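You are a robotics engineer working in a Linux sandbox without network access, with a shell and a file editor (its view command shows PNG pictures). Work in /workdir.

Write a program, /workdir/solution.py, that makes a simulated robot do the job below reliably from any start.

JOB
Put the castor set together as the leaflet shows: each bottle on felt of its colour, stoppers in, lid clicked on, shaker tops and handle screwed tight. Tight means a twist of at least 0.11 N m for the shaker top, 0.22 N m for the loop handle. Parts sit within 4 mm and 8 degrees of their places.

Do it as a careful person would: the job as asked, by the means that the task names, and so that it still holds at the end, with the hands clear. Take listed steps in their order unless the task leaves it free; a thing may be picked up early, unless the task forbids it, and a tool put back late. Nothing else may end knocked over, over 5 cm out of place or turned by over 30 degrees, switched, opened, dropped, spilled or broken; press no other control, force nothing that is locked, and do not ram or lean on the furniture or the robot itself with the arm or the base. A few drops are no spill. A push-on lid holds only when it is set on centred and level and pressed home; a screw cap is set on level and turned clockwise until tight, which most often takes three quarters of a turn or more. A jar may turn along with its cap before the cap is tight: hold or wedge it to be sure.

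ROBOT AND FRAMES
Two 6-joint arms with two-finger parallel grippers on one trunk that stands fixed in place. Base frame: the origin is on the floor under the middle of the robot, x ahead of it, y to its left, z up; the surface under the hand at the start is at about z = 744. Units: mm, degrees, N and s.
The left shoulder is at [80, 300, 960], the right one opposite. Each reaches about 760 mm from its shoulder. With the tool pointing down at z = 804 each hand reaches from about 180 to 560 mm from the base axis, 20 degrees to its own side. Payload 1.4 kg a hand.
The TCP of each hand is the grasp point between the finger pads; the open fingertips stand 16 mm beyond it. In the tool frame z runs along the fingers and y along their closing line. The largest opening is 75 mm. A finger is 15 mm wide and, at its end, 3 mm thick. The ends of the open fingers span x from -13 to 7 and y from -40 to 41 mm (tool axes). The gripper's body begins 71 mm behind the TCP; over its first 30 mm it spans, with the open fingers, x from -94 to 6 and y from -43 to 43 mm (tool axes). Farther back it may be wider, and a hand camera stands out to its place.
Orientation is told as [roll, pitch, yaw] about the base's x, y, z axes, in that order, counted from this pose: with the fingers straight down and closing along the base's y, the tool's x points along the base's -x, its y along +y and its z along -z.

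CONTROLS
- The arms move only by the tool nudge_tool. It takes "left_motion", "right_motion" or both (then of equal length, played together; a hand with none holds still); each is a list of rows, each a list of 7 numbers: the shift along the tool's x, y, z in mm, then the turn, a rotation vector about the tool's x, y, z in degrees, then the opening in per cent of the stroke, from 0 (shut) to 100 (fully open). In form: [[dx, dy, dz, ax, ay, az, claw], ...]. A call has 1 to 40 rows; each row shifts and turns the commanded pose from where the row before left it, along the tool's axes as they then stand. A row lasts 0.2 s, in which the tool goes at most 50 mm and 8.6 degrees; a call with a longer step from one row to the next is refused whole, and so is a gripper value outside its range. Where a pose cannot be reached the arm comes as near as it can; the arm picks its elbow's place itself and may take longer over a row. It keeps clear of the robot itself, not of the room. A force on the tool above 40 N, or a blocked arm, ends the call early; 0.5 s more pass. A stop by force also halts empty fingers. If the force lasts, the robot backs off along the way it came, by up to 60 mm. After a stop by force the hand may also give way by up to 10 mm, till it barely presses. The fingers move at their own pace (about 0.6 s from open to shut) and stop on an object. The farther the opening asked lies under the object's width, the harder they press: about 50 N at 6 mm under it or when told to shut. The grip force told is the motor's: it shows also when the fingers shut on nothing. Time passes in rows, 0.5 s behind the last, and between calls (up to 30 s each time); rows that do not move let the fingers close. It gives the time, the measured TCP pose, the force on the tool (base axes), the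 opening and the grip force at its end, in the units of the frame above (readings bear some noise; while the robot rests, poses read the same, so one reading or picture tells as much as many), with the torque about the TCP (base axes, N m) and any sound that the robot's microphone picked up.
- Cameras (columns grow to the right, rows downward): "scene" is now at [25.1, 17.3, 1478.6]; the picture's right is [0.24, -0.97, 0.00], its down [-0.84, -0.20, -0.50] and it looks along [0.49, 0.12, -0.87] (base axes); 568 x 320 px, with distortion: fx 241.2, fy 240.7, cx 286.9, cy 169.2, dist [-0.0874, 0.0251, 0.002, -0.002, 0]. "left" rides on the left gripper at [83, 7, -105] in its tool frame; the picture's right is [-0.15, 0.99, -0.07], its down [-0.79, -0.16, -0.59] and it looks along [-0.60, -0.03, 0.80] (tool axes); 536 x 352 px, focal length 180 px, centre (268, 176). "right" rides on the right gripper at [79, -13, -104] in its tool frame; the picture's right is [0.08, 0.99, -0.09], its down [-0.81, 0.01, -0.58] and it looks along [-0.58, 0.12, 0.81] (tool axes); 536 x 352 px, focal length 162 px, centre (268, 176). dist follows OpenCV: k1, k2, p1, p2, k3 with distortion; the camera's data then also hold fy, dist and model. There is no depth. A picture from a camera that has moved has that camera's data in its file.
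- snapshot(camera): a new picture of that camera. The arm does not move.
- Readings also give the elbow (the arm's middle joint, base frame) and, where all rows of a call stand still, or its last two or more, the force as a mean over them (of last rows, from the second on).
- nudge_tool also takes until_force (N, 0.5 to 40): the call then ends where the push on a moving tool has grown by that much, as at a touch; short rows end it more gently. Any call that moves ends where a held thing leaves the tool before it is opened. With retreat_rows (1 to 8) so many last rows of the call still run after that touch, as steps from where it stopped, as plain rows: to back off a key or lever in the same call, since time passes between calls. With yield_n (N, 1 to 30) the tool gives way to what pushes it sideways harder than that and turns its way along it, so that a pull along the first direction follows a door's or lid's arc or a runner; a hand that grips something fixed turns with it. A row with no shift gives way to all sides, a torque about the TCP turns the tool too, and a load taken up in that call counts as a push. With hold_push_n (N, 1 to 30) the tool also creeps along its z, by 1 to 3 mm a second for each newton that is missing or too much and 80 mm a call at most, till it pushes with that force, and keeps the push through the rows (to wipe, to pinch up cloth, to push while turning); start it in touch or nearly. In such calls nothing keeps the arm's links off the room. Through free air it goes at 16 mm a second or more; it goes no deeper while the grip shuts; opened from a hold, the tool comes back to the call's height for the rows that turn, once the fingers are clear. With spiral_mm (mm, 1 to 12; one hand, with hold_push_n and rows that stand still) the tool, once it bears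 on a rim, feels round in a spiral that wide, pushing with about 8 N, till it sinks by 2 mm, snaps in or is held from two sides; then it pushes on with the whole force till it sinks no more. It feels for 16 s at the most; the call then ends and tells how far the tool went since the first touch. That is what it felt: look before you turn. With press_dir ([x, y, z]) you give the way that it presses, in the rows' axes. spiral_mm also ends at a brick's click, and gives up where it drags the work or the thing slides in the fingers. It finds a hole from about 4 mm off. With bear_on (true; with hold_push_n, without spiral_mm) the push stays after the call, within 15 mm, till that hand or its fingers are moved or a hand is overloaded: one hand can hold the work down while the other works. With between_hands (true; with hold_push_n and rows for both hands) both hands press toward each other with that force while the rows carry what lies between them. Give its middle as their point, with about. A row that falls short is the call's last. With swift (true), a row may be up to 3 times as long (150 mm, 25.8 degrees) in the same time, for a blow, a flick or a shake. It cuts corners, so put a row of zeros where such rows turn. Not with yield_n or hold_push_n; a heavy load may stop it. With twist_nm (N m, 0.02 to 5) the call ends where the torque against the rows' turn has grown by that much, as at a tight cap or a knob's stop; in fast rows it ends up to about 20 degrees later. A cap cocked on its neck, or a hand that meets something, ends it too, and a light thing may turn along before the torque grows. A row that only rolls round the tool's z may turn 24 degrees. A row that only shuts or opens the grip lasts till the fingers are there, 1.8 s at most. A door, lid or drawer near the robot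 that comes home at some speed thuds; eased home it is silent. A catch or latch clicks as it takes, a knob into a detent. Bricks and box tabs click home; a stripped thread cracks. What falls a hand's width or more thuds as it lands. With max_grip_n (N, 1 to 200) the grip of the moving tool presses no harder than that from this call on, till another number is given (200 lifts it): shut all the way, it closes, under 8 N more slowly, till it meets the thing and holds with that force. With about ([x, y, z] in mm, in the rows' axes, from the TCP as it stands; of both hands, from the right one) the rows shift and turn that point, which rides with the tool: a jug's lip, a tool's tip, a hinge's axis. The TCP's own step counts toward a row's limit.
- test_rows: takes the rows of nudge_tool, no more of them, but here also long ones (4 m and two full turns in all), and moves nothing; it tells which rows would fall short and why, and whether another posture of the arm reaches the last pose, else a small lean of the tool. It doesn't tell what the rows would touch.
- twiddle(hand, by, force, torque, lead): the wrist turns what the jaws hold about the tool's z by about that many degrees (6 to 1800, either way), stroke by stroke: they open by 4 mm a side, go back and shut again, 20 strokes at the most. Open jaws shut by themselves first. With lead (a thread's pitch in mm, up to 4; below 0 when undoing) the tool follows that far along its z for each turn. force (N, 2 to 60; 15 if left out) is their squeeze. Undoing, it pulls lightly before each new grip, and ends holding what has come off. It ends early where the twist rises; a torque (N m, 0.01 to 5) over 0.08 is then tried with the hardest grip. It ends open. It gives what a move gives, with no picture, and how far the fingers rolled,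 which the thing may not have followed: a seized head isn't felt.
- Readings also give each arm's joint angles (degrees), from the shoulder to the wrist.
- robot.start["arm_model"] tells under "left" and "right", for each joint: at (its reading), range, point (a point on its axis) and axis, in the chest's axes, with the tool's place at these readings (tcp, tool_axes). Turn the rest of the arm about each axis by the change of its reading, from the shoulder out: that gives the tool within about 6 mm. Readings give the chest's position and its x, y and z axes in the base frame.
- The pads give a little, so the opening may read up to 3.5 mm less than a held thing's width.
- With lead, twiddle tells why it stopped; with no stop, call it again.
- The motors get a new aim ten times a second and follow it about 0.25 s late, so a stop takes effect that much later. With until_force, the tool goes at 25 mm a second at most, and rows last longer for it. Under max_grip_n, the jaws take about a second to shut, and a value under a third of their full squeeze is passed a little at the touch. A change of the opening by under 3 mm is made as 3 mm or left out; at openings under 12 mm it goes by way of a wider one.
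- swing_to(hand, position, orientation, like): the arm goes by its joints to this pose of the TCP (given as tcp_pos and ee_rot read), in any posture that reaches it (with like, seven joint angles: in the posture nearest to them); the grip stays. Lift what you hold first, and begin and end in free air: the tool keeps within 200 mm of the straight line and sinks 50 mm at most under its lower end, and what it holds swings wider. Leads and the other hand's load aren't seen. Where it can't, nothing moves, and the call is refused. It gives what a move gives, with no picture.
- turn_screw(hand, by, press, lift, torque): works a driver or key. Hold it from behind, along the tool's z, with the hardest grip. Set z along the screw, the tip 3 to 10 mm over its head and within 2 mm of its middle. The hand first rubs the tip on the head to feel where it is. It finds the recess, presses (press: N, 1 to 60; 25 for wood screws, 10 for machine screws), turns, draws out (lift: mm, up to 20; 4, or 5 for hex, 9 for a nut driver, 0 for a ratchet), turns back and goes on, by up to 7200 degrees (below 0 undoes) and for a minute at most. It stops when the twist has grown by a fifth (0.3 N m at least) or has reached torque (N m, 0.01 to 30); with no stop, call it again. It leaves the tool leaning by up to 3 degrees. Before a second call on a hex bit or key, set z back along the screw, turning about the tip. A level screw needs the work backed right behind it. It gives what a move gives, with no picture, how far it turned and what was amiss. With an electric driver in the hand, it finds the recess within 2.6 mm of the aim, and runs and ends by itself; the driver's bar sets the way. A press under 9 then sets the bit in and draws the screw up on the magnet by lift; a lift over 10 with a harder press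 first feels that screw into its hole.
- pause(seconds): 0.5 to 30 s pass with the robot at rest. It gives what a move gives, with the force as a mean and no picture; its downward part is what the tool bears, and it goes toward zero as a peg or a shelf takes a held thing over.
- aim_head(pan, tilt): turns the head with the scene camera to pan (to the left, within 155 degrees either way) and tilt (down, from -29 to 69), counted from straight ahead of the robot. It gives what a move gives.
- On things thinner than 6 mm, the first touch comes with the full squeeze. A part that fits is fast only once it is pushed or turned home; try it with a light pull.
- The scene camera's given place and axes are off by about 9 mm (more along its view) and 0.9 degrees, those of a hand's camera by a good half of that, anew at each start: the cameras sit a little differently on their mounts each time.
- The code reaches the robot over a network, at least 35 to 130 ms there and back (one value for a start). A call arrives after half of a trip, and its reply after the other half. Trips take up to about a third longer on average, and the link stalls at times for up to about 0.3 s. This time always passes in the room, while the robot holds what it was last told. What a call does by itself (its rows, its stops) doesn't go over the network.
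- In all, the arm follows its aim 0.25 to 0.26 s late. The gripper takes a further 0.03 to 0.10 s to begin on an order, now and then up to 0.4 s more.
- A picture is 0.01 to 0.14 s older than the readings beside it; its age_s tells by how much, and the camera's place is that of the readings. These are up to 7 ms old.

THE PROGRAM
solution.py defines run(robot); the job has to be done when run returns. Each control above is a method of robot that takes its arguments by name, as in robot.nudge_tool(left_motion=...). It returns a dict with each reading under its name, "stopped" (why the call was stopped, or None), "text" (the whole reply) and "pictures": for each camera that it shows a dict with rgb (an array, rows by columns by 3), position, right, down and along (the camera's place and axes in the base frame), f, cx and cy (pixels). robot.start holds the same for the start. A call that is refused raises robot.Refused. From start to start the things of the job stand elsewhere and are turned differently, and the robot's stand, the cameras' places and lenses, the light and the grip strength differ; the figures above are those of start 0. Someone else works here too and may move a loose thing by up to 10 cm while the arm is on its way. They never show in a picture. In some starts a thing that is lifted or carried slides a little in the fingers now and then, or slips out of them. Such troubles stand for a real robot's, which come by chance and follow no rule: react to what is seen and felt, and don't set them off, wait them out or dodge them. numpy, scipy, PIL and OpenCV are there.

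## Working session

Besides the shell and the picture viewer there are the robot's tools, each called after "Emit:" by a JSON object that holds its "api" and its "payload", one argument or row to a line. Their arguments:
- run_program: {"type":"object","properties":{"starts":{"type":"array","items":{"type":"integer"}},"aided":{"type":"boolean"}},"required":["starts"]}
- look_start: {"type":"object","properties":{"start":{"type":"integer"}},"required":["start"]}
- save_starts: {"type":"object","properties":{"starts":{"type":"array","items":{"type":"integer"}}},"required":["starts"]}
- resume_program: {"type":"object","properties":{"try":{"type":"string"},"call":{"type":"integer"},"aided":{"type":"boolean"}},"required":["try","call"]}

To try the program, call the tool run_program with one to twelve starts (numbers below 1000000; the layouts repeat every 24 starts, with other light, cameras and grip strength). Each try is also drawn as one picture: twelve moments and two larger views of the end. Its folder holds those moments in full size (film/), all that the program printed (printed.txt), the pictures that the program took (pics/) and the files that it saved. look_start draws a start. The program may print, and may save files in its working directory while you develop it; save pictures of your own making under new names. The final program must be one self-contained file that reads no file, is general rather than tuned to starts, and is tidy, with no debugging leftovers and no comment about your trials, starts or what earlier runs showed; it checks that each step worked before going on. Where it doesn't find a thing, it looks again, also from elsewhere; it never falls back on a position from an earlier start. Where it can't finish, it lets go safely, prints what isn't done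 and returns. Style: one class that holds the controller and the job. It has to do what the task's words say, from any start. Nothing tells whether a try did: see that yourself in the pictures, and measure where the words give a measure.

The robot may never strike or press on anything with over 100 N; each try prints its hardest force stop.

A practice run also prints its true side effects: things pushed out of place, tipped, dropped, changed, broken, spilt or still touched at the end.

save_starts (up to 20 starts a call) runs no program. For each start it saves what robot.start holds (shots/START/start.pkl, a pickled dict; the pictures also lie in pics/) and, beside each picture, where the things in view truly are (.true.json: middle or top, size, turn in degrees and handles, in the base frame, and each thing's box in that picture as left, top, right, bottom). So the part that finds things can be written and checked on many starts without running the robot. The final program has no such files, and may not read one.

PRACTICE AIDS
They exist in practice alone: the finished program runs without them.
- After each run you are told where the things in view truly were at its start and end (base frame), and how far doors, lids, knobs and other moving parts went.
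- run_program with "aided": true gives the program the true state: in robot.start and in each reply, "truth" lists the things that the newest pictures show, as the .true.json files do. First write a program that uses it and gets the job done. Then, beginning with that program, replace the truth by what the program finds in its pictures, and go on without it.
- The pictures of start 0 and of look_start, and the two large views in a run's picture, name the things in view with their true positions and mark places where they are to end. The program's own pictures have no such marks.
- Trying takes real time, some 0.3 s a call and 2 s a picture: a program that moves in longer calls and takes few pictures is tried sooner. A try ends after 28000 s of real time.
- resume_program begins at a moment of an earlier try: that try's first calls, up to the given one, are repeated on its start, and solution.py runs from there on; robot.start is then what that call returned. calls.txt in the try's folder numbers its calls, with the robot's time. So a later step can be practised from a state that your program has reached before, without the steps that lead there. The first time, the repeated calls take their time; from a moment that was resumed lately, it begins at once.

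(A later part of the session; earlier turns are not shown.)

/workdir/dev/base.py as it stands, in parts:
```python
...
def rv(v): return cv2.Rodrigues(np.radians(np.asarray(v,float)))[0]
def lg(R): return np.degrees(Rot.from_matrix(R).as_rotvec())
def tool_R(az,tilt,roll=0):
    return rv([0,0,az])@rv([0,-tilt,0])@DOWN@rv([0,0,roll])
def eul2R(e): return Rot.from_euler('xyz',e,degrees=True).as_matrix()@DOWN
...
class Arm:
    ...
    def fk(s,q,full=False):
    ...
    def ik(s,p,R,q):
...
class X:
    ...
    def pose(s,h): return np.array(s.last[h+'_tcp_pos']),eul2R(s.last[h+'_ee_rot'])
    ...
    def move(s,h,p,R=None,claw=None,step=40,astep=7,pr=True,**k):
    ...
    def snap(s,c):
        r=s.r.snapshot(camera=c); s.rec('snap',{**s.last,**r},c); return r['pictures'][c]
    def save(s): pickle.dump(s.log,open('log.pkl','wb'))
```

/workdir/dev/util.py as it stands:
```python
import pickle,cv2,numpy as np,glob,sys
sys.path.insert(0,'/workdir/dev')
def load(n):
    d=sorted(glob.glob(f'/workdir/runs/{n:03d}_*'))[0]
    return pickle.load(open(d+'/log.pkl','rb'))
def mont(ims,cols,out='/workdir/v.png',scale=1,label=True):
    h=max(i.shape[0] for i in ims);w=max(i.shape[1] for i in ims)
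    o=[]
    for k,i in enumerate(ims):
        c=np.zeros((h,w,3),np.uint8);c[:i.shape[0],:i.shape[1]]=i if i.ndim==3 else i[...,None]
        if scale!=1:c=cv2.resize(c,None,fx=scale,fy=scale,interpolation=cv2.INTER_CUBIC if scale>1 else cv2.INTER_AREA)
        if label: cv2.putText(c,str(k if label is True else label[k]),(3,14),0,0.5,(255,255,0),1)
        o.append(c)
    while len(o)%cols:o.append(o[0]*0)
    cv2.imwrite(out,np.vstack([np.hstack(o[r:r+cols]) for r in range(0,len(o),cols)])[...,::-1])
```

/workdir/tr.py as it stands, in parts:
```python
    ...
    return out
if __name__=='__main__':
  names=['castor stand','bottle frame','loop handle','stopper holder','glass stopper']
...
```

View /workdir/v.png

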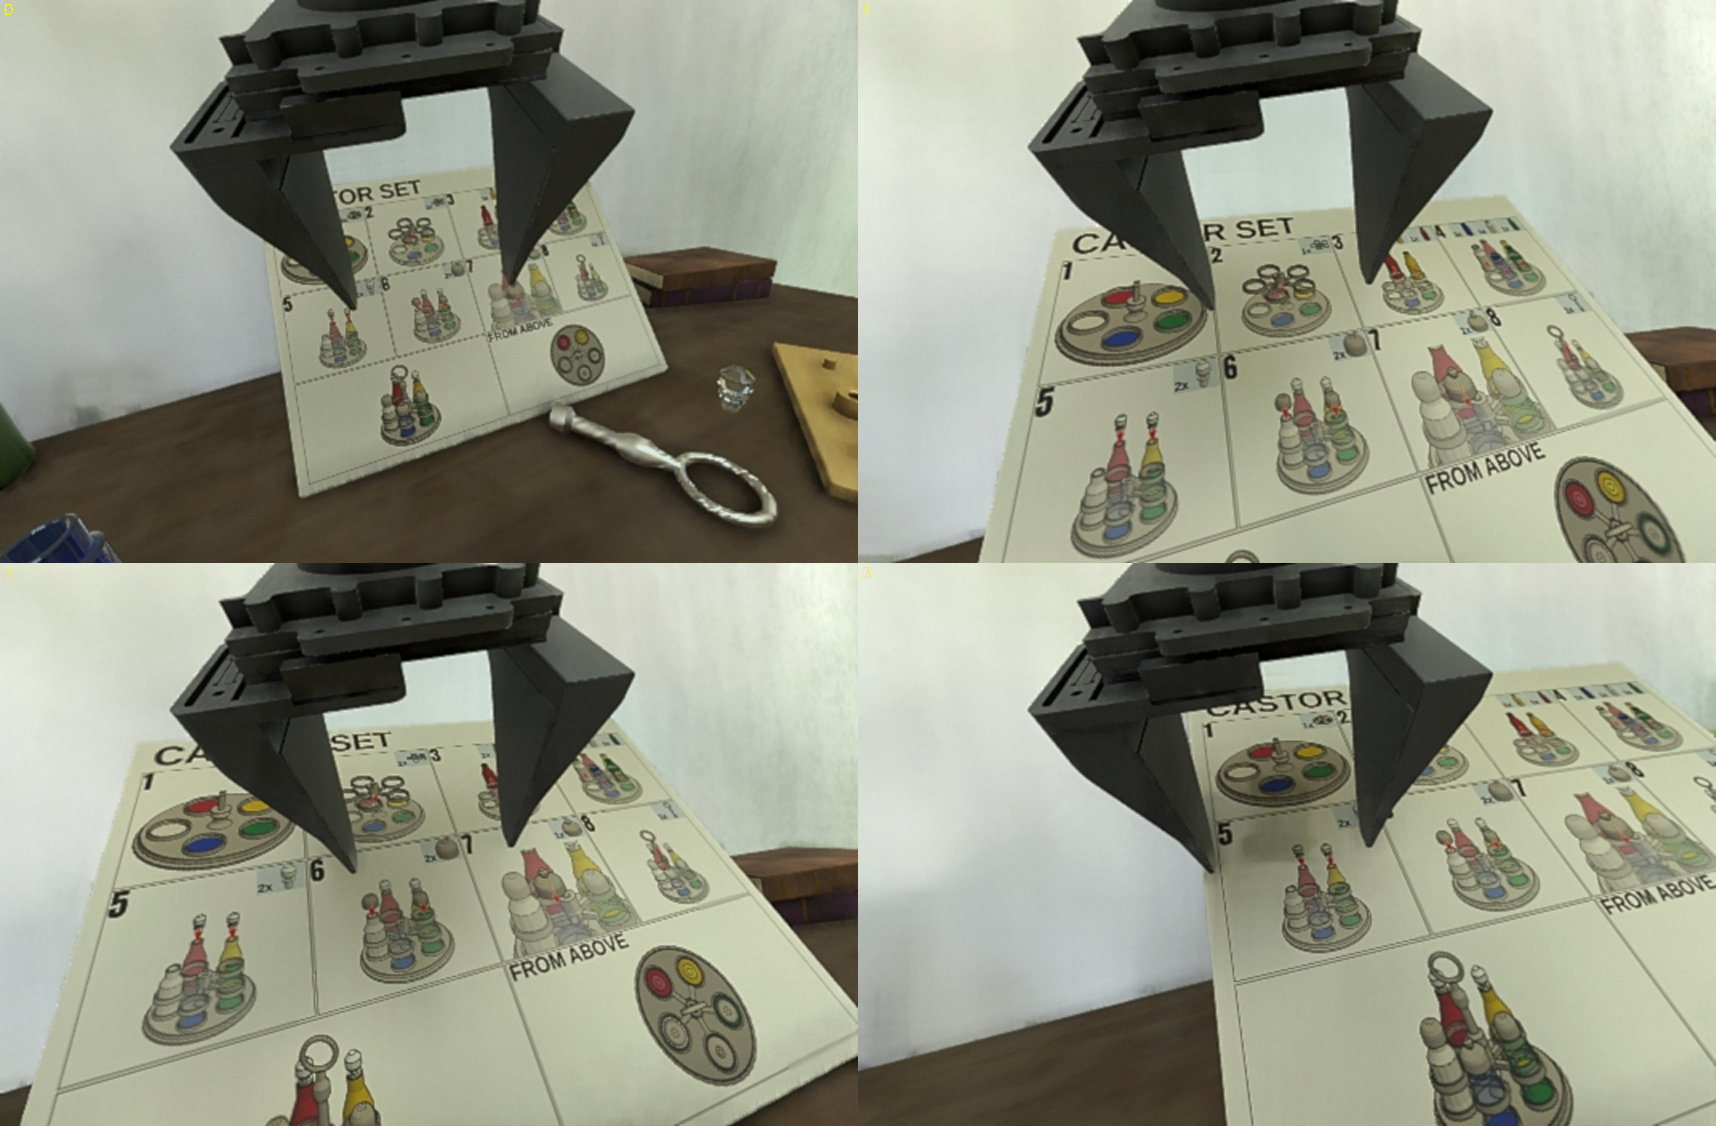

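View /workdir/v2.png

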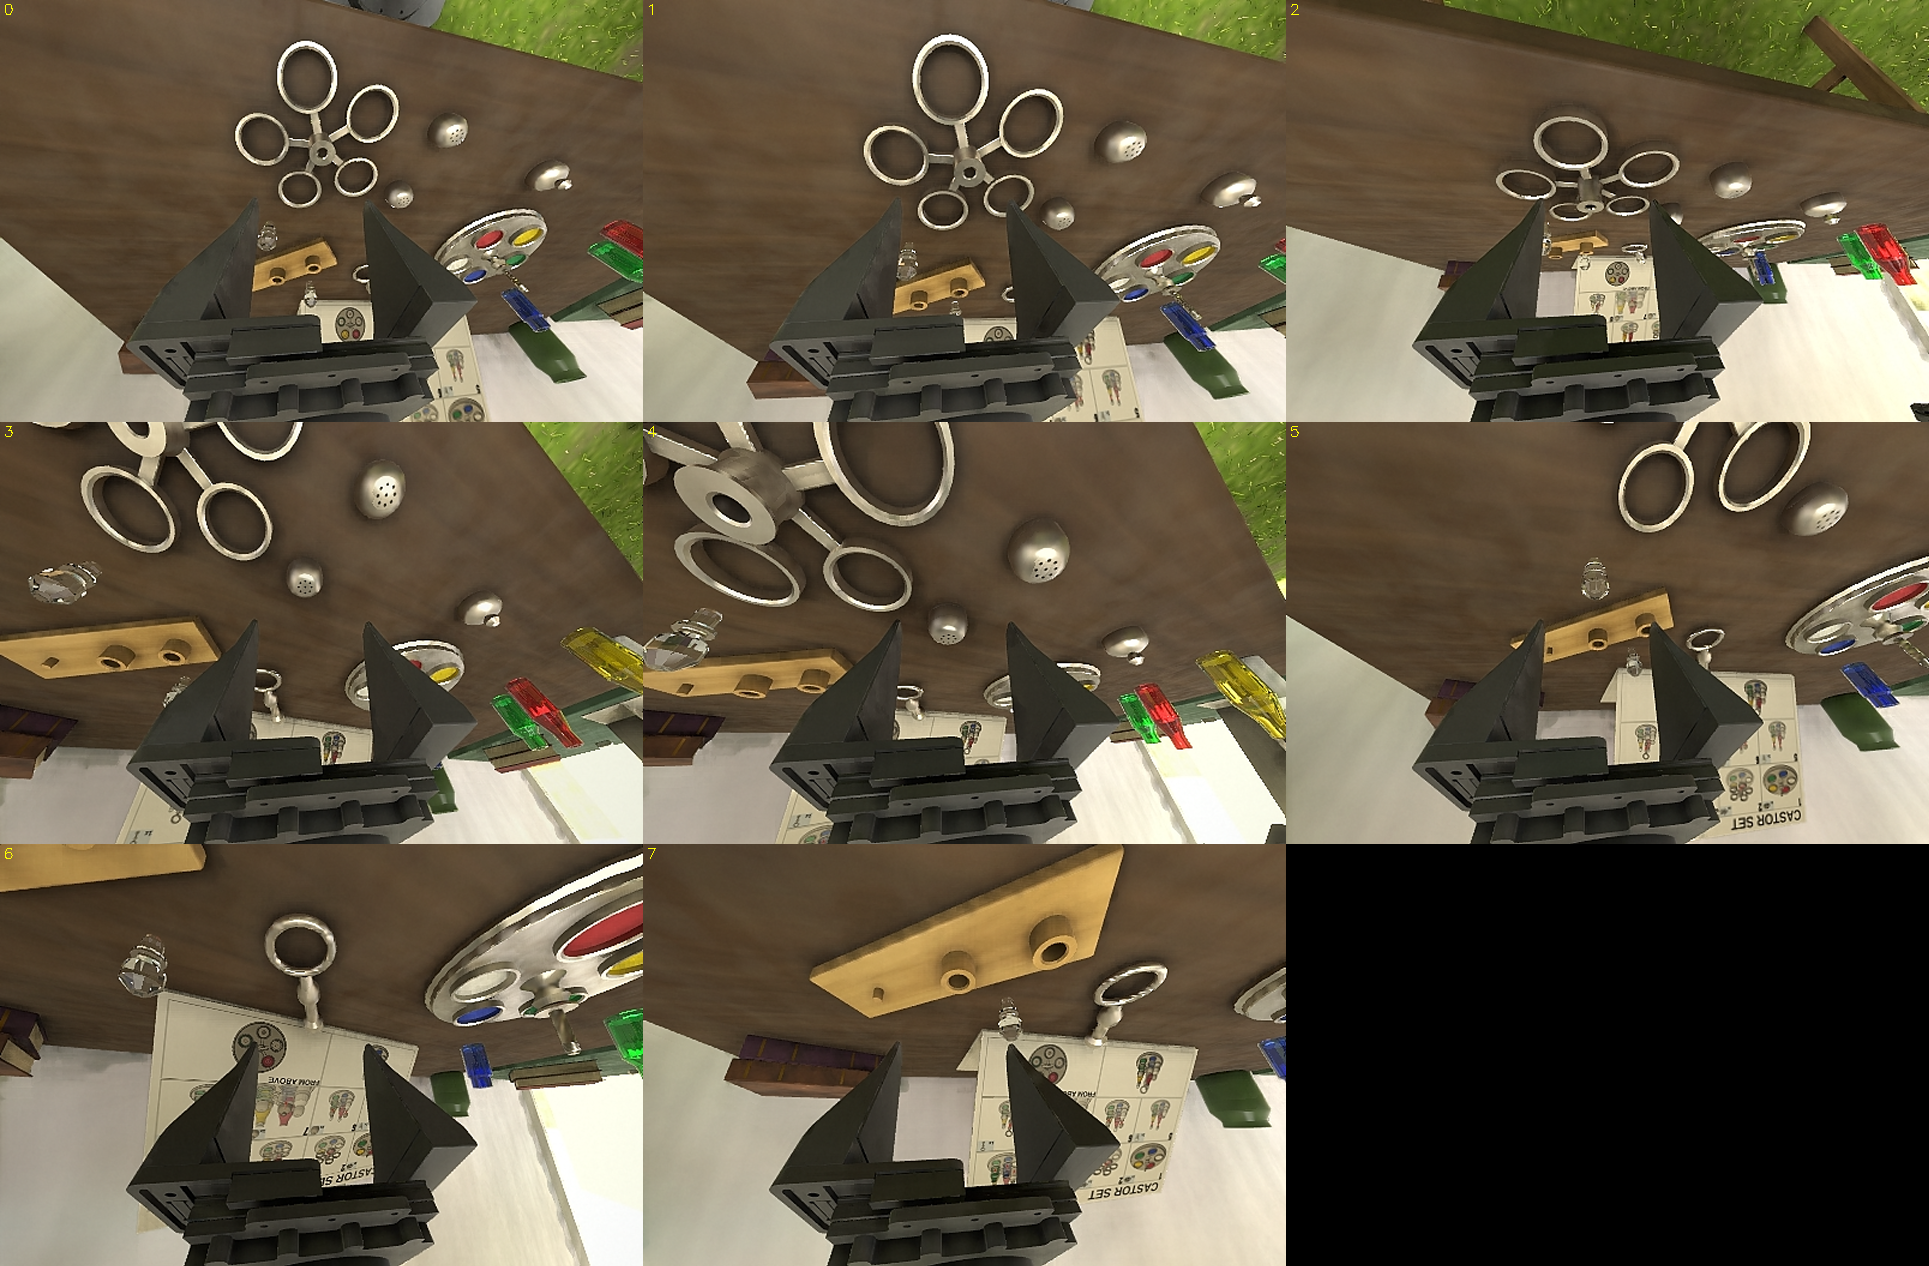

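```bash
cd /workdir/dev; python3 - <<'E'
from util import *
from base import *
np.set_printoptions(suppress=True,linewidth=200,precision=2)
L=load(5)
A={h:Arm(L[0]['arm_model'][h],L[0]['chest position']) for h in ('left','right')}
for h,rg in (('left',L[1:4]+L[9:10]+L[15:16]+L[20:22]+L[29:33]),('right',L[-16:])):
  for d in rg:
    if d['tag']!='move': continue
    q=np.array(d[h+'_joint angles'])[J]
    p,R,P,ax=A[h].fk(q,True)
    qc,ok=A[h].ik(*d['cmd'][h],q)
    tau=np.cross(ax,p-P)@np.array(d[h+'_wrist_force'])/1000+ax@np.array(d[h+'_wrist_torque'])
    print(p-d[h+'_tcp_pos'],lg(R@eul2R(d[h+'_ee_rot']).T),qc-q,tau)
for d in L:
    if 'pic' in d and d['time_s'] in (23.0,35.2,33.6,36.8,47.5):
        h=d['cam'];R=eul2R(d[h+'_ee_rot']);c=d['pic']
        print(R.T@(c['position']-d[h+'_tcp_pos']),R.T@c['along'],c['age_s'])
for h in A:
    p,R,P,ax=A[h].fk([0,0,90,90,90,0],True);print(p,R,P,ax)
E
```

```text
[0.   0.04 0.24] [-0.01  0.01  0.01] [ 0.41  0.85  0.69 -2.15  0.    1.21] [-0.1  -0.28 -0.32  0.06  0.09 -0.05]
[ 0.37 -0.03  0.37] [ 0.01 -0.09  0.01] [ 0.41  0.85  0.69 -0.75  0.    0.81] [-0.34 -0.53 -0.73 -0.1   0.27 -0.13]
[ 0.37 -0.03  0.37] [ 0.01 -0.09  0.01] [ 0.41  0.85  0.69 -0.75  0.    0.81] [-0.37 -0.19 -0.21  0.03  0.29 -0.13]
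[ 0.29 -0.14  0.5 ] [ 0.01 -0.09  0.01] [-0.38  0.86  0.58 -0.75  0.   -0.19] [-0.   -0.71 -0.93 -0.12  0.    0.01]
[ 0.2  -0.08  0.07] [-0.    0.01  0.01] [ 0.43  0.76  0.58 -0.75  0.    0.92] [-0.   -0.34 -0.07  0.29  0.02 -0.06]
[0.19 0.22 0.1 ] [0.   0.01 0.01] [ 0.4   1.22 -1.4  -0.33  0.    0.79] [-0.09  0.62  1.74  1.08  0.07 -0.05]
[ 0.24  0.4  -0.13] [0.   0.01 0.01] [ 0.39  1.25 -1.32 -0.24  0.    0.79] [-0.18  0.34  1.4   1.    0.15 -0.1 ]
[ 0.11  0.27 -0.22] [0.04 0.03 0.12] [ 0.08  1.3  -0.92 -1.97  1.23  0.35] [-0.17  0.7   2.    1.76  0.05 -0.1 ]
[ 0.33  0.08 -0.03] [-0.04  0.02 -0.  ] [-0.26  3.62 -5.74  3.89  1.13 -0.93] [-0.25  0.69  0.91  0.98 -0.    0.03]
[-0.18 -0.16  0.21] [ 0.03  0.06 -0.01] [ 0.4   1.76 -2.24 -0.93 -0.4   1.09] [-0.09  0.71  1.79  1.3   0.09 -0.1 ]
[0.16 0.16 0.01] [-0.02  0.05 -0.  ] [ 0.64  1.07  0.53 -2.51 -0.4   0.83] [-0.31 -0.34  0.04  0.32  0.19 -0.1 ]
[-0.07 -0.02 -0.18] [-0.05 -0.   -0.03] [ 0.55 -1.52  0.66 -3.38  1.37  0.9 ] [-0.4  -0.29 -1.29 -0.74  0.21 -0.09]
[0.14 0.1  0.33] [-0.04 -0.    0.08] [ 0.52  1.82 -1.52  4.2  -1.1  -1.19] [-0.04  0.57  1.76  1.43  0.05 -0.  ]
[0.25 0.02 0.  ] [-0.03 -0.02 -0.09] [ 0.63 -2.05  0.88 -4.07  0.85 -0.66] [-0.47 -0.04 -1.43 -1.11  0.1   0.01]
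[ 0.47 -0.22  0.06] [-0.04 -0.03  0.03] [-0.12  1.73 -1.39  3.06 -0.95 -1.03] [-0.21  0.89  2.09  1.5   0.01  0.02]
[ 0.26  0.2  -0.05] [0.02 0.02 0.09] [ 0.06  1.04 -0.11 -2.19  1.01 -0.02] [-0.23  1.26  2.26  1.9   0.02 -0.06]
[ 0.22 -0.18 -0.07] [-0.02 -0.02 -0.06] [-0.06 -2.6   1.61  0.9  -0.48 -0.78] [ 0.17 -0.11 -1.55 -1.54 -0.14  0.11]
[  82.79    7.33 -104.97] [-0.6  -0.03  0.8 ] 0.027
[  82.63    7.43 -104.88] [-0.6  -0.03  0.8 ] 0.029
[  79.4   -13.4  -103.69] [-0.58  0.12  0.81] 0.032
[  79.57  -13.87 -103.89] [-0.58  0.12  0.81] 0.04
[ 281.21  300.07 1043.8 ] [[-1. -0. -0.]
 [-0.  1.  0.]
 [ 0. -0. -1.]] [[  60.2   300.1   919.2 ]
 [  80.2   300.03  960.1 ]
 [  80.23  300.09 1224.09]
 [ 325.22  300.14 1284.04]
 [ 364.73  300.09 1210.01]
 [ 325.24  300.07 1174.74]] [[ 0.  0. -1.]
 [-0.  1.  0.]
 [-0.  1. -0.]
 [-0.  1. -0.]
 [ 1.  0. -0.]
 [ 0. -0.  1.]]
[ 281.21 -299.86 1043.81] [[-1.  0. -0.]
 [ 0.  1.  0.]
 [ 0. -0. -1.]] [[  60.2  -299.9   919.2 ]
 [  80.2  -299.91  960.1 ]
 [  80.18 -299.85 1224.12]
 [ 325.27 -299.93 1284.06]
 [ 364.74 -299.94 1210.12]
 [ 325.25 -299.92 1174.75]] [[ 0.  0.  1.]
 [ 0.  1.  0.]
 [ 0.  1.  0.]
 [ 0.  1.  0.]
 [-1.  0.  0.]
 [-0.  0. -1.]]
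```

```bash
cd /workdir; cat >> dev/base.py <<'E'
class Y(X):
    def __init__(s,robot,model=None):
        s.qc={}
        super().__init__(robot)
        s.A={h:Arm((model or robot.start['arm_model'])[h],robot.start['chest position']) for h in s.cmd}
        s.qc={h:s.q(h) for h in s.cmd}
    def q(s,h):
        return s.A[h].ik(*s.pose(h),np.array(s.last[h+'_joint angles'])[J])[0]
    def rec(s,tag,r,pic=None):
        super().rec(tag,r,pic); s.log[-1]['qc']=dict(s.qc)
    def jmove(s,h,qs,still=0,tag='move',**k):
        rows=[]
        for q in qs:
            p,R=s.A[h].fk(q); rows+=s.rows(h,p,R); s.cmd[h]=(p,R); s.qc[h]=np.array(q)
        rows+=[[0,0,0,0,0,0,min(100,s.claw[h])]]*still
        for i in range(0,len(rows),40):
            r=s.r.nudge_tool(**{h+'_motion':rows[i:i+40]},**k); s.rec(tag,r)
            if r['stopped'] or 'reach' in r['text']: print('!!',r['stopped'],[l for l in r['text'].split('\n') if 'reach' in l])
        return r
E
cat > dev/e2.py <<'E'
def run(robot):
    x=Y(robot); h='left'
    for p,az,tl in [((330,300,950),0,0),((500,100,930),-25,25)]:
        q,ok=x.A[h].ik(np.array(p,float),tool_R(az,tl),x.qc[h])
        x.jmove(h,[q],0,'w')
        for i in range(4): x.jmove(h,[q],0,'w')
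        for d in [.5,1,1.5,2,2.5,3,3.5,4,4.5,4,3.5,3,2.5,2,1.5,1,.5,0,-.5,-1,-1.5,-2,-2.5,-3,-2,-1,0,1,2,3]:
            x.jmove(h,[q+d*np.array([1,1,-1,1,1,1])],2,'stair')
    rng=np.random.default_rng(0)
    x.move('right',[280,-400,1000],tool_R(-20,0))
    x.move('left',[280,400,1000],tool_R(20,0)); x.qc={h:x.A[h].ik(*x.cmd[h],x.q(h))[0] for h in x.cmd}
    x.snap('scene')
    S=np.array([457,10,750.])
    for h,sg in (('left',1),('right',-1)):
        n=0
        while n<40:
            R=tool_R(-sg*35+rng.uniform(-60,60),rng.uniform(-25,30))@rv([rng.normal()*6,0,0])
            p=S+[rng.uniform(-110,60),rng.uniform(-80,80)+sg*30,rng.uniform(120,240)]
            if (p+R@[80,0,-105])[2]<910: continue
            q,ok=x.A[h].ik(p,R,x.qc[h])
            if not ok or q[2]<30 or (q<x.A[h].rng[:,0]+6).any() or (q>x.A[h].rng[:,1]-6).any(): continue
            q0=x.qc[h]; m=int(np.abs(q-q0).max()/6)+1
            x.jmove(h,[q0+(q-q0)*(i+1)/m for i in range(m)],5,'cal'); x.snap(h); n+=1
            if n%8==0: x.snap('scene')
        q0=x.qc[h]; q=x.A[h].ik(np.array([280,400*sg,1000]),tool_R(20*sg,0),q0)[0]
        x.jmove(h,[q0+(q-q0)*(i+1)/15 for i in range(15)],0)
    x.save()
E
cat dev/base.py dev/e2.py > solution.py
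```

```text
(no output)
```

Emit:
{"api": "run_program", "payload": {
  "starts": [4],
  "aided": true
}}

```text
start 4: the program ran to its end; ended at 392 s after 245 calls; force stops 0; side effects: none; picture: runs/006_start4/film.png
truly, at the start (base frame, mm): castor stand middle [457.0, 10.0, 779.0], turned -108.0 degrees; bottle frame middle [344.0, -222.0, 749.0], turned 82.0 degrees; red vinegar bottle middle [469.0, 209.0, 791.0], turned -149.0 degrees; yellow oil bottle middle [355.0, 98.0, 791.0], turned 76.0 degrees; green pepper shaker middle [359.0, 269.0, 783.0], turned 55.0 degrees; white salt shaker middle [647.0, 283.0, 783.0], turned -48.0 degrees; blue mustard jar middle [567.0, 279.0, 779.0], turned -55.0 degrees; glass stopper middle [464.0, -351.0, 758.0], turned -142.0 degrees; glass stopper middle [574.0, -275.0, 758.0], turned 49.0 degrees; shaker top middle [320.0, 12.0, 747.0], turned 66.0 degrees; shaker top middle [609.0, 467.0, 747.0], turned -10.0 degrees; mustard lid middle [440.0, 413.0, 752.0], turned -116.0 degrees; loop handle middle [563.0, -161.0, 750.0], turned 99.0 degrees; stopper holder middle [496.0, -220.0, 749.0], turned -90.0 degrees
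truly, at the end (base frame, mm): castor stand middle [457.0, 10.0, 779.0], turned -108.0 degrees; bottle frame middle [344.0, -222.0, 749.0], turned 82.0 degrees; red vinegar bottle middle [469.0, 209.0, 791.0], turned -149.0 degrees; yellow oil bottle middle [355.0, 98.0, 791.0], turned 76.0 degrees; green pepper shaker middle [359.0, 269.0, 783.0], turned 55.0 degrees; white salt shaker middle [647.0, 283.0, 783.0], turned -48.0 degrees; blue mustard jar middle [567.0, 279.0, 779.0], turned -55.0 degrees; glass stopper middle [464.0, -351.0, 758.0], turned -142.0 degrees; glass stopper middle [574.0, -275.0, 758.0], turned 49.0 degrees; shaker top middle [320.0, 12.0, 747.0], turned 66.0 degrees; shaker top middle [609.0, 467.0, 747.0], turned -10.0 degrees; mustard lid middle [440.0, 413.0, 752.0], turned -116.0 degrees; loop handle middle [563.0, -161.0, 750.0], turned 99.0 degrees; stopper holder middle [496.0, -220.0, 749.0], turned -90.0 degrees
right t 87.2 rt 1.1 p [ 280. -400. 1000.] err [-7.3  6.4 -0.1] [ 0.6  1.4 -1.4] F [-2.9, 1.6, -2.4] [0.08, 0.06, -0.04] 75.0 None
left t 90.0 rt 1.4 p [ 280.  400. 1000.] err [  0.4   1.  -10.4] [-0.2  1.3  0.5] F [-0.6, 0.0, -2.9] [0.02, -0.05, 0.05] 75.0 None
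```

```bash
cd /workdir/dev; python3 - <<'E'
from util import *
from base import *
np.set_printoptions(suppress=True,linewidth=200,precision=2)
L=load(6)
A={h:Arm(L[0]['arm_model'][h],L[0]['chest position']) for h in ('left','right')}
h='left'
for d in L:
    if d['tag'] not in ('w','stair'): continue
    q=np.array(d[h+'_joint angles'])[J]
    print(d['tag'][0],'%.1f'%d['qc'][h][0],d['qc'][h]-q)
ims=[d['pic']['rgb'] for d in L if 'pic' in d]
mont(ims[1:10]+ims[50:53],3)
E
python3 -c "import matplotlib; print(matplotlib.__version__)"; pip list 2>/dev/null | head -50 | tr '\n' ' ' | tr -s ' '
```

```text
w 0.0 [ 0.21  0.8  -1.08 -1.12  0.6   2.11]
w 0.0 [ 0.11  0.8  -0.98 -1.12  0.6   0.71]
w 0.0 [ 0.11  0.8  -0.98 -1.12  0.6   0.71]
w 0.0 [ 0.11  0.8  -0.98 -1.12  0.6   0.71]
w 0.0 [ 0.11  0.8  -0.98 -1.12  0.6   0.71]
s 0.5 [ 0.41  1.1  -1.38 -0.62  1.    0.91]
s 1.0 [ 0.31  1.1  -1.28 -0.22  1.    0.61]
s 1.5 [ 0.41  1.1  -1.38  0.18  1.    0.81]
s 2.0 [ 0.41  0.8  -0.98  0.68  1.    0.51]
s 2.5 [ 0.41  1.   -0.98  0.98  1.1   0.81]
s 3.0 [ 0.41  0.9  -0.98  0.88  1.1   0.71]
s 3.5 [ 0.41  1.1  -1.28  1.18  1.    0.51]
s 4.0 [ 0.51  1.4  -1.48  1.38  1.1   0.81]
s 4.5 [ 0.41  1.1  -1.38  1.28  1.1   0.71]
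s 4.0 [ 0.11  0.6  -0.88  0.68  0.6   0.21]
s 3.5 [-0.19  0.2  -0.28  0.28  0.2  -0.19]
s 3.0 [-0.29 -0.3   0.22 -0.22 -0.2  -0.49]
s 2.5 [-0.29 -0.8   0.72 -0.62 -0.7  -0.69]
s 2.0 [-0.49 -1.2   1.02 -1.12 -1.2  -0.59]
s 1.5 [-0.49 -1.7   1.12 -1.32 -1.3  -0.79]
s 1.0 [-0.29 -1.6   0.92 -1.22 -0.9  -0.59]
s 0.5 [-0.39 -1.6   0.82 -1.12 -1.   -0.49]
s 0.0 [-0.49 -1.7   1.12 -1.32 -1.1  -0.79]
s -0.5 [-0.29 -1.6   0.92 -1.22 -1.   -0.69]
s -1.0 [-0.39 -1.5   0.62 -1.02 -1.   -0.49]
s -1.5 [-0.39 -1.8   1.12 -1.32 -1.   -0.69]
s -2.0 [-0.39 -1.5   0.92 -1.12 -1.   -0.49]
s -2.5 [-0.29 -1.5   0.82 -1.22 -1.   -0.59]
s -3.0 [-0.29 -1.8   1.02 -1.22 -0.9  -0.39]
s -2.0 [ 0.31 -0.8   0.02 -0.22  0.    0.51]
s -1.0 [ 0.31  0.1  -0.98  0.58  0.9   0.81]
s 0.0 [ 0.31  1.1  -1.68  1.38  0.8   0.51]
s 1.0 [ 0.31  1.3  -1.48  1.18  1.1   0.61]
s 2.0 [ 0.41  1.1  -1.28  1.18  1.    0.81]
s 3.0 [ 0.31  1.2  -1.48  1.28  0.9   0.61]
w 24.4 [ 0.11  1.45 -1.66 -1.29 -0.85 -1.14]
w 24.4 [ 0.11  1.45 -1.36 -1.19 -0.85 -0.74]
w 24.4 [ 0.11  1.45 -1.36 -1.19 -0.85 -0.74]
w 24.4 [ 0.11  1.45 -1.36 -1.19 -0.85 -0.74]
w 24.4 [ 0.11  1.45 -1.36 -1.19 -0.85 -0.74]
s 24.9 [ 0.41  1.65 -1.66 -0.69 -0.45 -0.34]
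s 25.4 [ 0.21  1.25 -0.76 -0.19  0.05  0.16]
s 25.9 [ 0.31  1.75 -1.26  0.21  0.45  0.56]
s 26.4 [ 0.31  1.45 -1.26  0.71  0.95  0.66]
s 26.9 [ 0.21  1.35 -0.86  0.71  0.85  0.36]
s 27.4 [ 0.21  1.55 -1.26  1.01  1.05  0.66]
s 27.9 [ 0.31  1.75 -1.66  1.31  1.15  0.46]
s 28.4 [ 0.31  1.65 -1.76  1.41  0.95  0.76]
s 28.9 [ 0.31  1.75 -1.66  1.41  1.05  0.56]
s 28.4 [-0.09  1.25 -1.06  0.91  0.55  0.06]
s 27.9 [-0.29  0.75 -0.56  0.41  0.15 -0.34]
s 27.4 [-0.29  0.35 -0.06 -0.09 -0.25 -0.74]
s 26.9 [-0.29 -0.15  0.44 -0.59 -0.75 -0.74]
s 26.4 [-0.39 -0.65  0.24 -0.69 -0.85 -0.44]
s 25.9 [-0.39 -1.15  0.74 -1.09 -1.05 -0.64]
s 25.4 [-0.19 -1.55  0.44 -1.09 -0.85 -0.54]
s 24.9 [-0.39 -2.05  0.64 -1.09 -0.75 -0.54]
s 24.4 [-0.39 -1.85  0.74 -1.09 -1.05 -0.64]
s 23.9 [-0.29 -2.05  0.84 -1.09 -0.95 -0.44]
s 23.4 [-0.39 -2.35  1.24 -1.59 -1.05 -0.84]
s 22.9 [-0.39 -2.15  0.94 -1.39 -1.05 -0.64]
s 22.4 [-0.29 -1.85  0.74 -1.09 -1.05 -0.44]
s 21.9 [-0.39 -2.25  1.04 -1.49 -1.05 -0.84]
s 21.4 [-0.29 -2.15  1.14 -1.49 -0.95 -0.64]
s 22.4 [ 0.31 -1.25  0.04 -0.49 -0.05  0.26]
s 23.4 [ 0.21 -0.25 -0.96  0.51  0.85  0.36]
s 24.4 [ 0.41  0.65 -1.36  1.01  1.05  0.46]
s 25.4 [ 0.31  1.55 -1.36  1.21  0.95  0.56]
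s 26.4 [ 0.31  1.55 -1.36  1.31  0.85  0.46]
s 27.4 [ 0.31  1.75 -1.66  1.51  1.05  0.56]Traceback (most recent call last):
  File "<string>", line 1, in <module>
    import matplotlib; print(matplotlib.__version__)
    ^^^^^^^^^^^^^^^^^
ModuleNotFoundError: No module named 'matplotlib'
```

View /workdir/v.png

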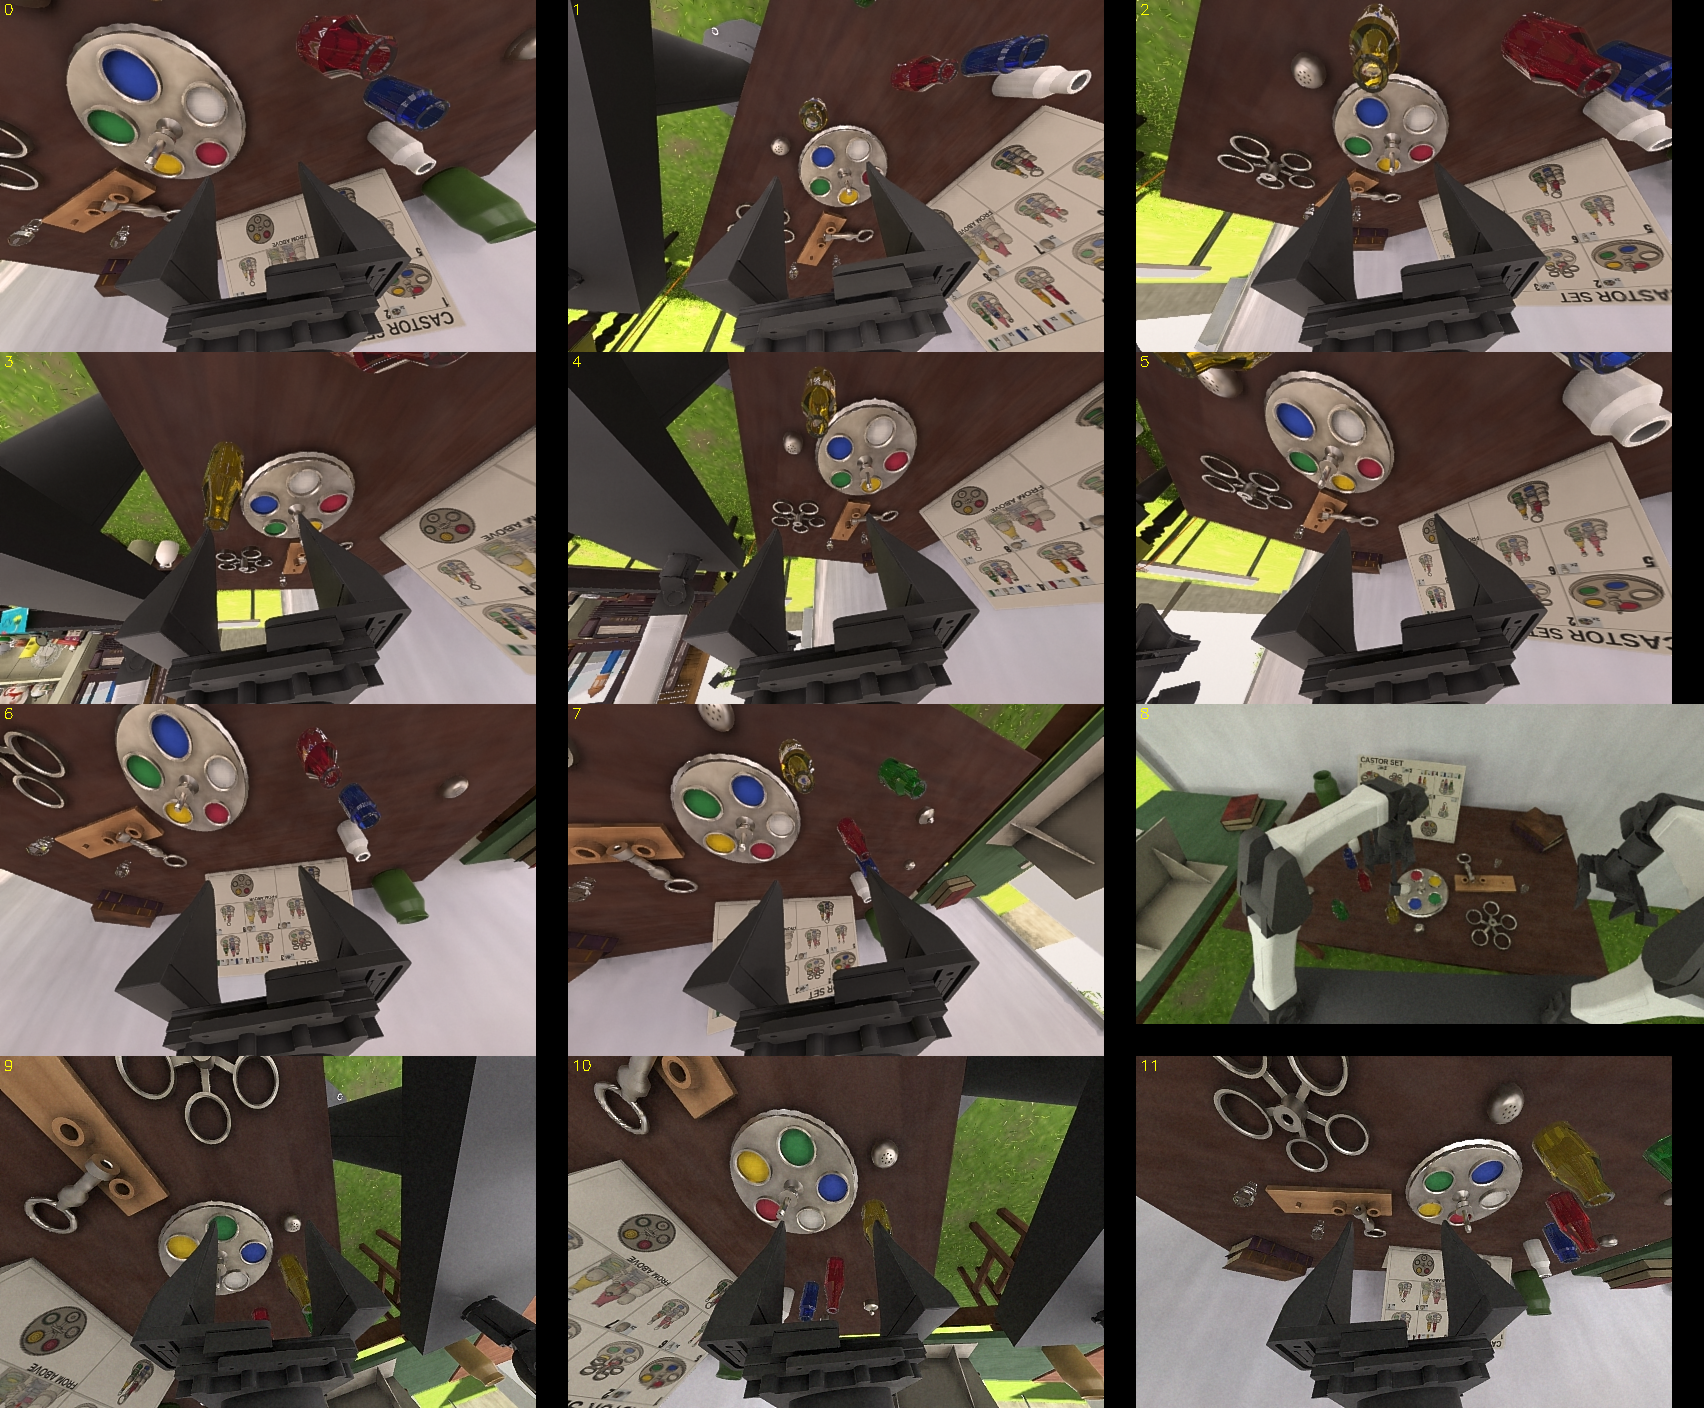

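```bash
cd /workdir/dev; cat > sfm.py <<'E'
from util import *
from base import *
import scipy.sparse as sp, scipy.sparse.linalg as spl
from scipy.sparse.csgraph import connected_components
np.set_printoptions(suppress=True,linewidth=200,precision=2)
def camR(c):
    U,_,V=np.linalg.svd(np.c_[c['right'],c['down'],c['along']]);return U@V
def norm(c,uv):
    K=np.array([[c['f'],0,c['cx']],[0,c.get('fy',c['f']),c['cy']],[0,0,1]])
    return cv2.undistortPoints(np.asarray(uv,float).reshape(-1,1,2),K,np.array(c.get('dist',np.zeros(5)),float)).reshape(-1,2)
def skew(v):
    S=np.zeros(v.shape[:-1]+(3,3));S[...,0,1]=-v[...,2];S[...,0,2]=v[...,1];S[...,1,2]=-v[...,0];return S-np.swapaxes(S,-1,-2)
def ba(R,C,X,ci,pi,xy,f,R0,C0,cams,iters,scale,intr):
    n=len(R);m=len(X);N=len(ci)
    for it in range(iters):
        d=X[pi]-C[ci];Rt=np.swapaxes(R[ci],1,2);Y=np.einsum('nij,nj->ni',Rt,d)
        z=np.maximum(Y[:,2],20);u=Y[:,:2]/z[:,None];k=intr[cams[ci]];r2=(xy**2).sum(1)[:,None]
        r=(u-xy*(1+k[:,2:3]+k[:,3:4]*r2))*f[ci,None]-k[:,:2]
        e=np.linalg.norm(r,axis=1);w=1/np.sqrt(1+(e/scale)**2)/.4
        P=np.zeros((N,2,3));P[:,0,0]=P[:,1,1]=1;P[:,:,2]=-u;P*=(f[ci]/z*w)[:,None,None]
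        JX=P@Rt;Jc=np.concatenate([-JX,JX@skew(d)],2)
        Jk=np.zeros((N,2,4));Jk[:,0,0]=Jk[:,1,1]=-1;Jk[:,:,2]=-xy*f[ci,None];Jk[:,:,3]=-xy*r2*f[ci,None];Jk*=w[:,None,None]
        rows=np.arange(2*N).reshape(N,2,1)
        def S(Jb,idx,k,nc): return sp.csr_matrix((Jb.ravel(),(np.broadcast_to(rows,Jb.shape).ravel(),np.broadcast_to(idx[:,None,None]*k+np.arange(k),Jb.shape).ravel())),shape=(2*N,nc*k))
        A=sp.hstack([S(Jc,ci,6,n),S(Jk,cams[ci],4,3)]).tocsr();B=S(JX,pi,3,m);rr=(r*w[:,None]).ravel()
        V=np.zeros((m,3,3));np.add.at(V,pi,np.swapaxes(JX,1,2)@JX);V+=np.eye(3)*(1e-7+1e-4*np.trace(V,axis1=1,axis2=2))[:,None,None]
        Vi=sp.bsr_matrix((np.linalg.inv(V),np.arange(m),np.arange(m+1))).tocsr()
        W=A.T@B;pw=np.r_[np.tile([1/15**2]*3+[1/.08**2]*3,n),np.tile([1,1,1e3,1e3],3)]
        pr=np.r_[np.c_[C-C0,Rot.from_matrix(R@np.swapaxes(R0,1,2)).as_rotvec()].ravel(),intr.ravel()]
        H=(A.T@A-W@Vi@W.T).toarray()+np.diag(pw);g=A.T@rr-W@(Vi@(B.T@rr))+pw*pr
        dc=-np.linalg.solve(H,g);dX=-Vi@(B.T@rr+W.T@dc)
        intr=intr+dc[-12:].reshape(3,4);dc=dc[:-12].reshape(n,6);C=C+dc[:,:3];R=Rot.from_rotvec(dc[:,3:]).as_matrix()@R;X=X+dX.reshape(m,3)
    return R,C,X,e,intr
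def sfm(V):
    masks={}
    for h in ('left','right'):
        g=np.array([d['pic']['rgb'].max(2) for d in V if d['cam']==h],np.float32)
        if len(g)==0: continue
        s=np.array([(d['pic']['rgb'][...,0].astype(np.float32)+3)/(d['pic']['rgb'][...,2]+3.) for d in V if d['cam']==h],np.float32)
        m=((np.median(g,0)<100)&(np.median(s,0)<1.18)).astype(np.uint8);m[:140]=0
        masks[h]=(1-cv2.dilate(cv2.morphologyEx(m,cv2.MORPH_CLOSE,np.ones((9,9))),np.ones((9,9))))*255
    sift=cv2.SIFT_create(1500,3,0.012,enable_precise_upscale=True)
    F=[]
    for d in V:
        g=cv2.cvtColor(d['pic']['rgb'],cv2.COLOR_RGB2GRAY)
        k,de=sift.detectAndCompute(g,masks.get(d['cam']));de=np.sqrt(de/de.sum(1,keepdims=True))
        uv=np.array([p.pt for p in k]);ok=np.array([p.size<8 for p in k]);F.append((uv[ok],norm(d['pic'],uv[ok]),de[ok]))
    R0=np.array([camR(d['pic']) for d in V]);C0=np.array([d['pic']['position'] for d in V]);f=np.array([d['pic']['f'] for d in V])
    off=np.cumsum([0]+[len(a[0]) for a in F]);E=[]
    for i in range(len(V)):
        for j in range(i):
            if np.linalg.norm(C0[i]-C0[j])>300 and V[j]['cam']!='scene': continue
            S=F[i][2]@F[j][2].T;b=S.argmax(1);a=np.arange(len(b));s1=S[a,b].copy();mut=S.argmax(0)[b]==a;S[a,b]=0
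            ok=mut&((1-s1)<0.6*(1-S.max(1)));a=a[ok];b=b[ok]
            if len(a)<20: continue
            _,inl=cv2.findEssentialMat(F[i][1][a],F[j][1][b],np.eye(3),cv2.RANSAC,.99,1/170)
            inl=inl.ravel()>0
            if inl.sum()>=20: E.append(np.c_[a[inl]+off[i],b[inl]+off[j]])
    E=np.vstack(E);_,lab=connected_components(sp.coo_matrix((np.ones(len(E)),E.T),shape=(off[-1],)*2),directed=False)
    ci=np.repeat(np.arange(len(V)),np.diff(off));xy=np.vstack([a[1] for a in F])
    cnt=np.bincount(lab);u=np.unique(np.c_[lab,ci],axis=0);cu=np.bincount(u[:,0])
    ok=(cnt[lab]>=3)&(cu[lab]>=cnt[lab]*.95);ci=ci[ok];xy=xy[ok];_,pi=np.unique(lab[ok],return_inverse=True)
    def tri(R,C):
        d=np.einsum('nij,nj->ni',R[ci],np.c_[xy,np.ones(len(xy))]);d/=np.linalg.norm(d,axis=1)[:,None]
        M=np.eye(3)-d[:,:,None]*d[:,None]*(1-2e-4);A=np.zeros((pi.max()+1,3,3));b=np.zeros((pi.max()+1,3))
        np.add.at(A,pi,M);np.add.at(b,pi,np.einsum('nij,nj->ni',M,C[ci]+500*d));X=np.linalg.solve(A,b[...,None])[...,0]
        bad=((X[pi]-C[ci])*d).sum(1)<60;X[pi[bad]]=(C[ci]+900*d)[bad]
        return X
    cams=np.array([['left','right','scene'].index(d['cam']) for d in V]);intr=np.zeros((3,4))
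    R,C=R0,C0
    for sc in (8,3,1,.5):
        X=tri(R,C) if sc>=1 else X
        R,C,X,e,intr=ba(R,C,X,ci,pi,xy,f,R0,C0,cams,10,sc,intr);print(len(X),len(e),np.median(e),(e<1).mean())
    print((intr*[1,1,100,100]))
    return dict(R=R,C=C,X=X,e=e,ci=ci,pi=pi,R0=R0,C0=C0,intr=intr,n=np.bincount(ci[e<1],minlength=len(V)))
def views(n):
    L=load(n);V=[d for d in L if 'pic' in d]
    return L,V[:1]+[d for d in V[1:] if d['cam']!='scene']
if __name__=='__main__':
    n=int(sys.argv[1]);L,V=views(n)
    s=sfm(V);print(s['n']);pickle.dump(s,open(f'sfm{n}.pkl','wb'))
E
time python3 sfm.py 6
```

```text
1584 7745 0.6875677901792067 0.640025823111685
1584 7745 0.1381868244686317 0.9182698515171078
1584 7745 0.0157854684397045 0.8517753389283409
1584 7745 0.0043135493673434125 0.902130406714009
[[  1.89  -5.2  -99.97  -0.  ]
 [ -0.14  -0.07 -99.97  -0.01]
 [ -0.04   0.15  -3.58  -0.49]]
[  4 123 149 132  72 152 111  92  36  13 125 125 161  90 212 123 137 121  37  60 115 168  55 129  98 127 125  59 146 155 140 104 148 157 143 126 100  67 130  10  77  34  27  60   0  37 119   2  16
  10  11  11 179   2  27 143  16 168   8  98  50 110  61  53 147  30  94  27 116 162  17  55 165 131 121  28  38  35  34  89   2]
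real	0m48.912s
user	1m24.086s
sys	0m0.616s
```

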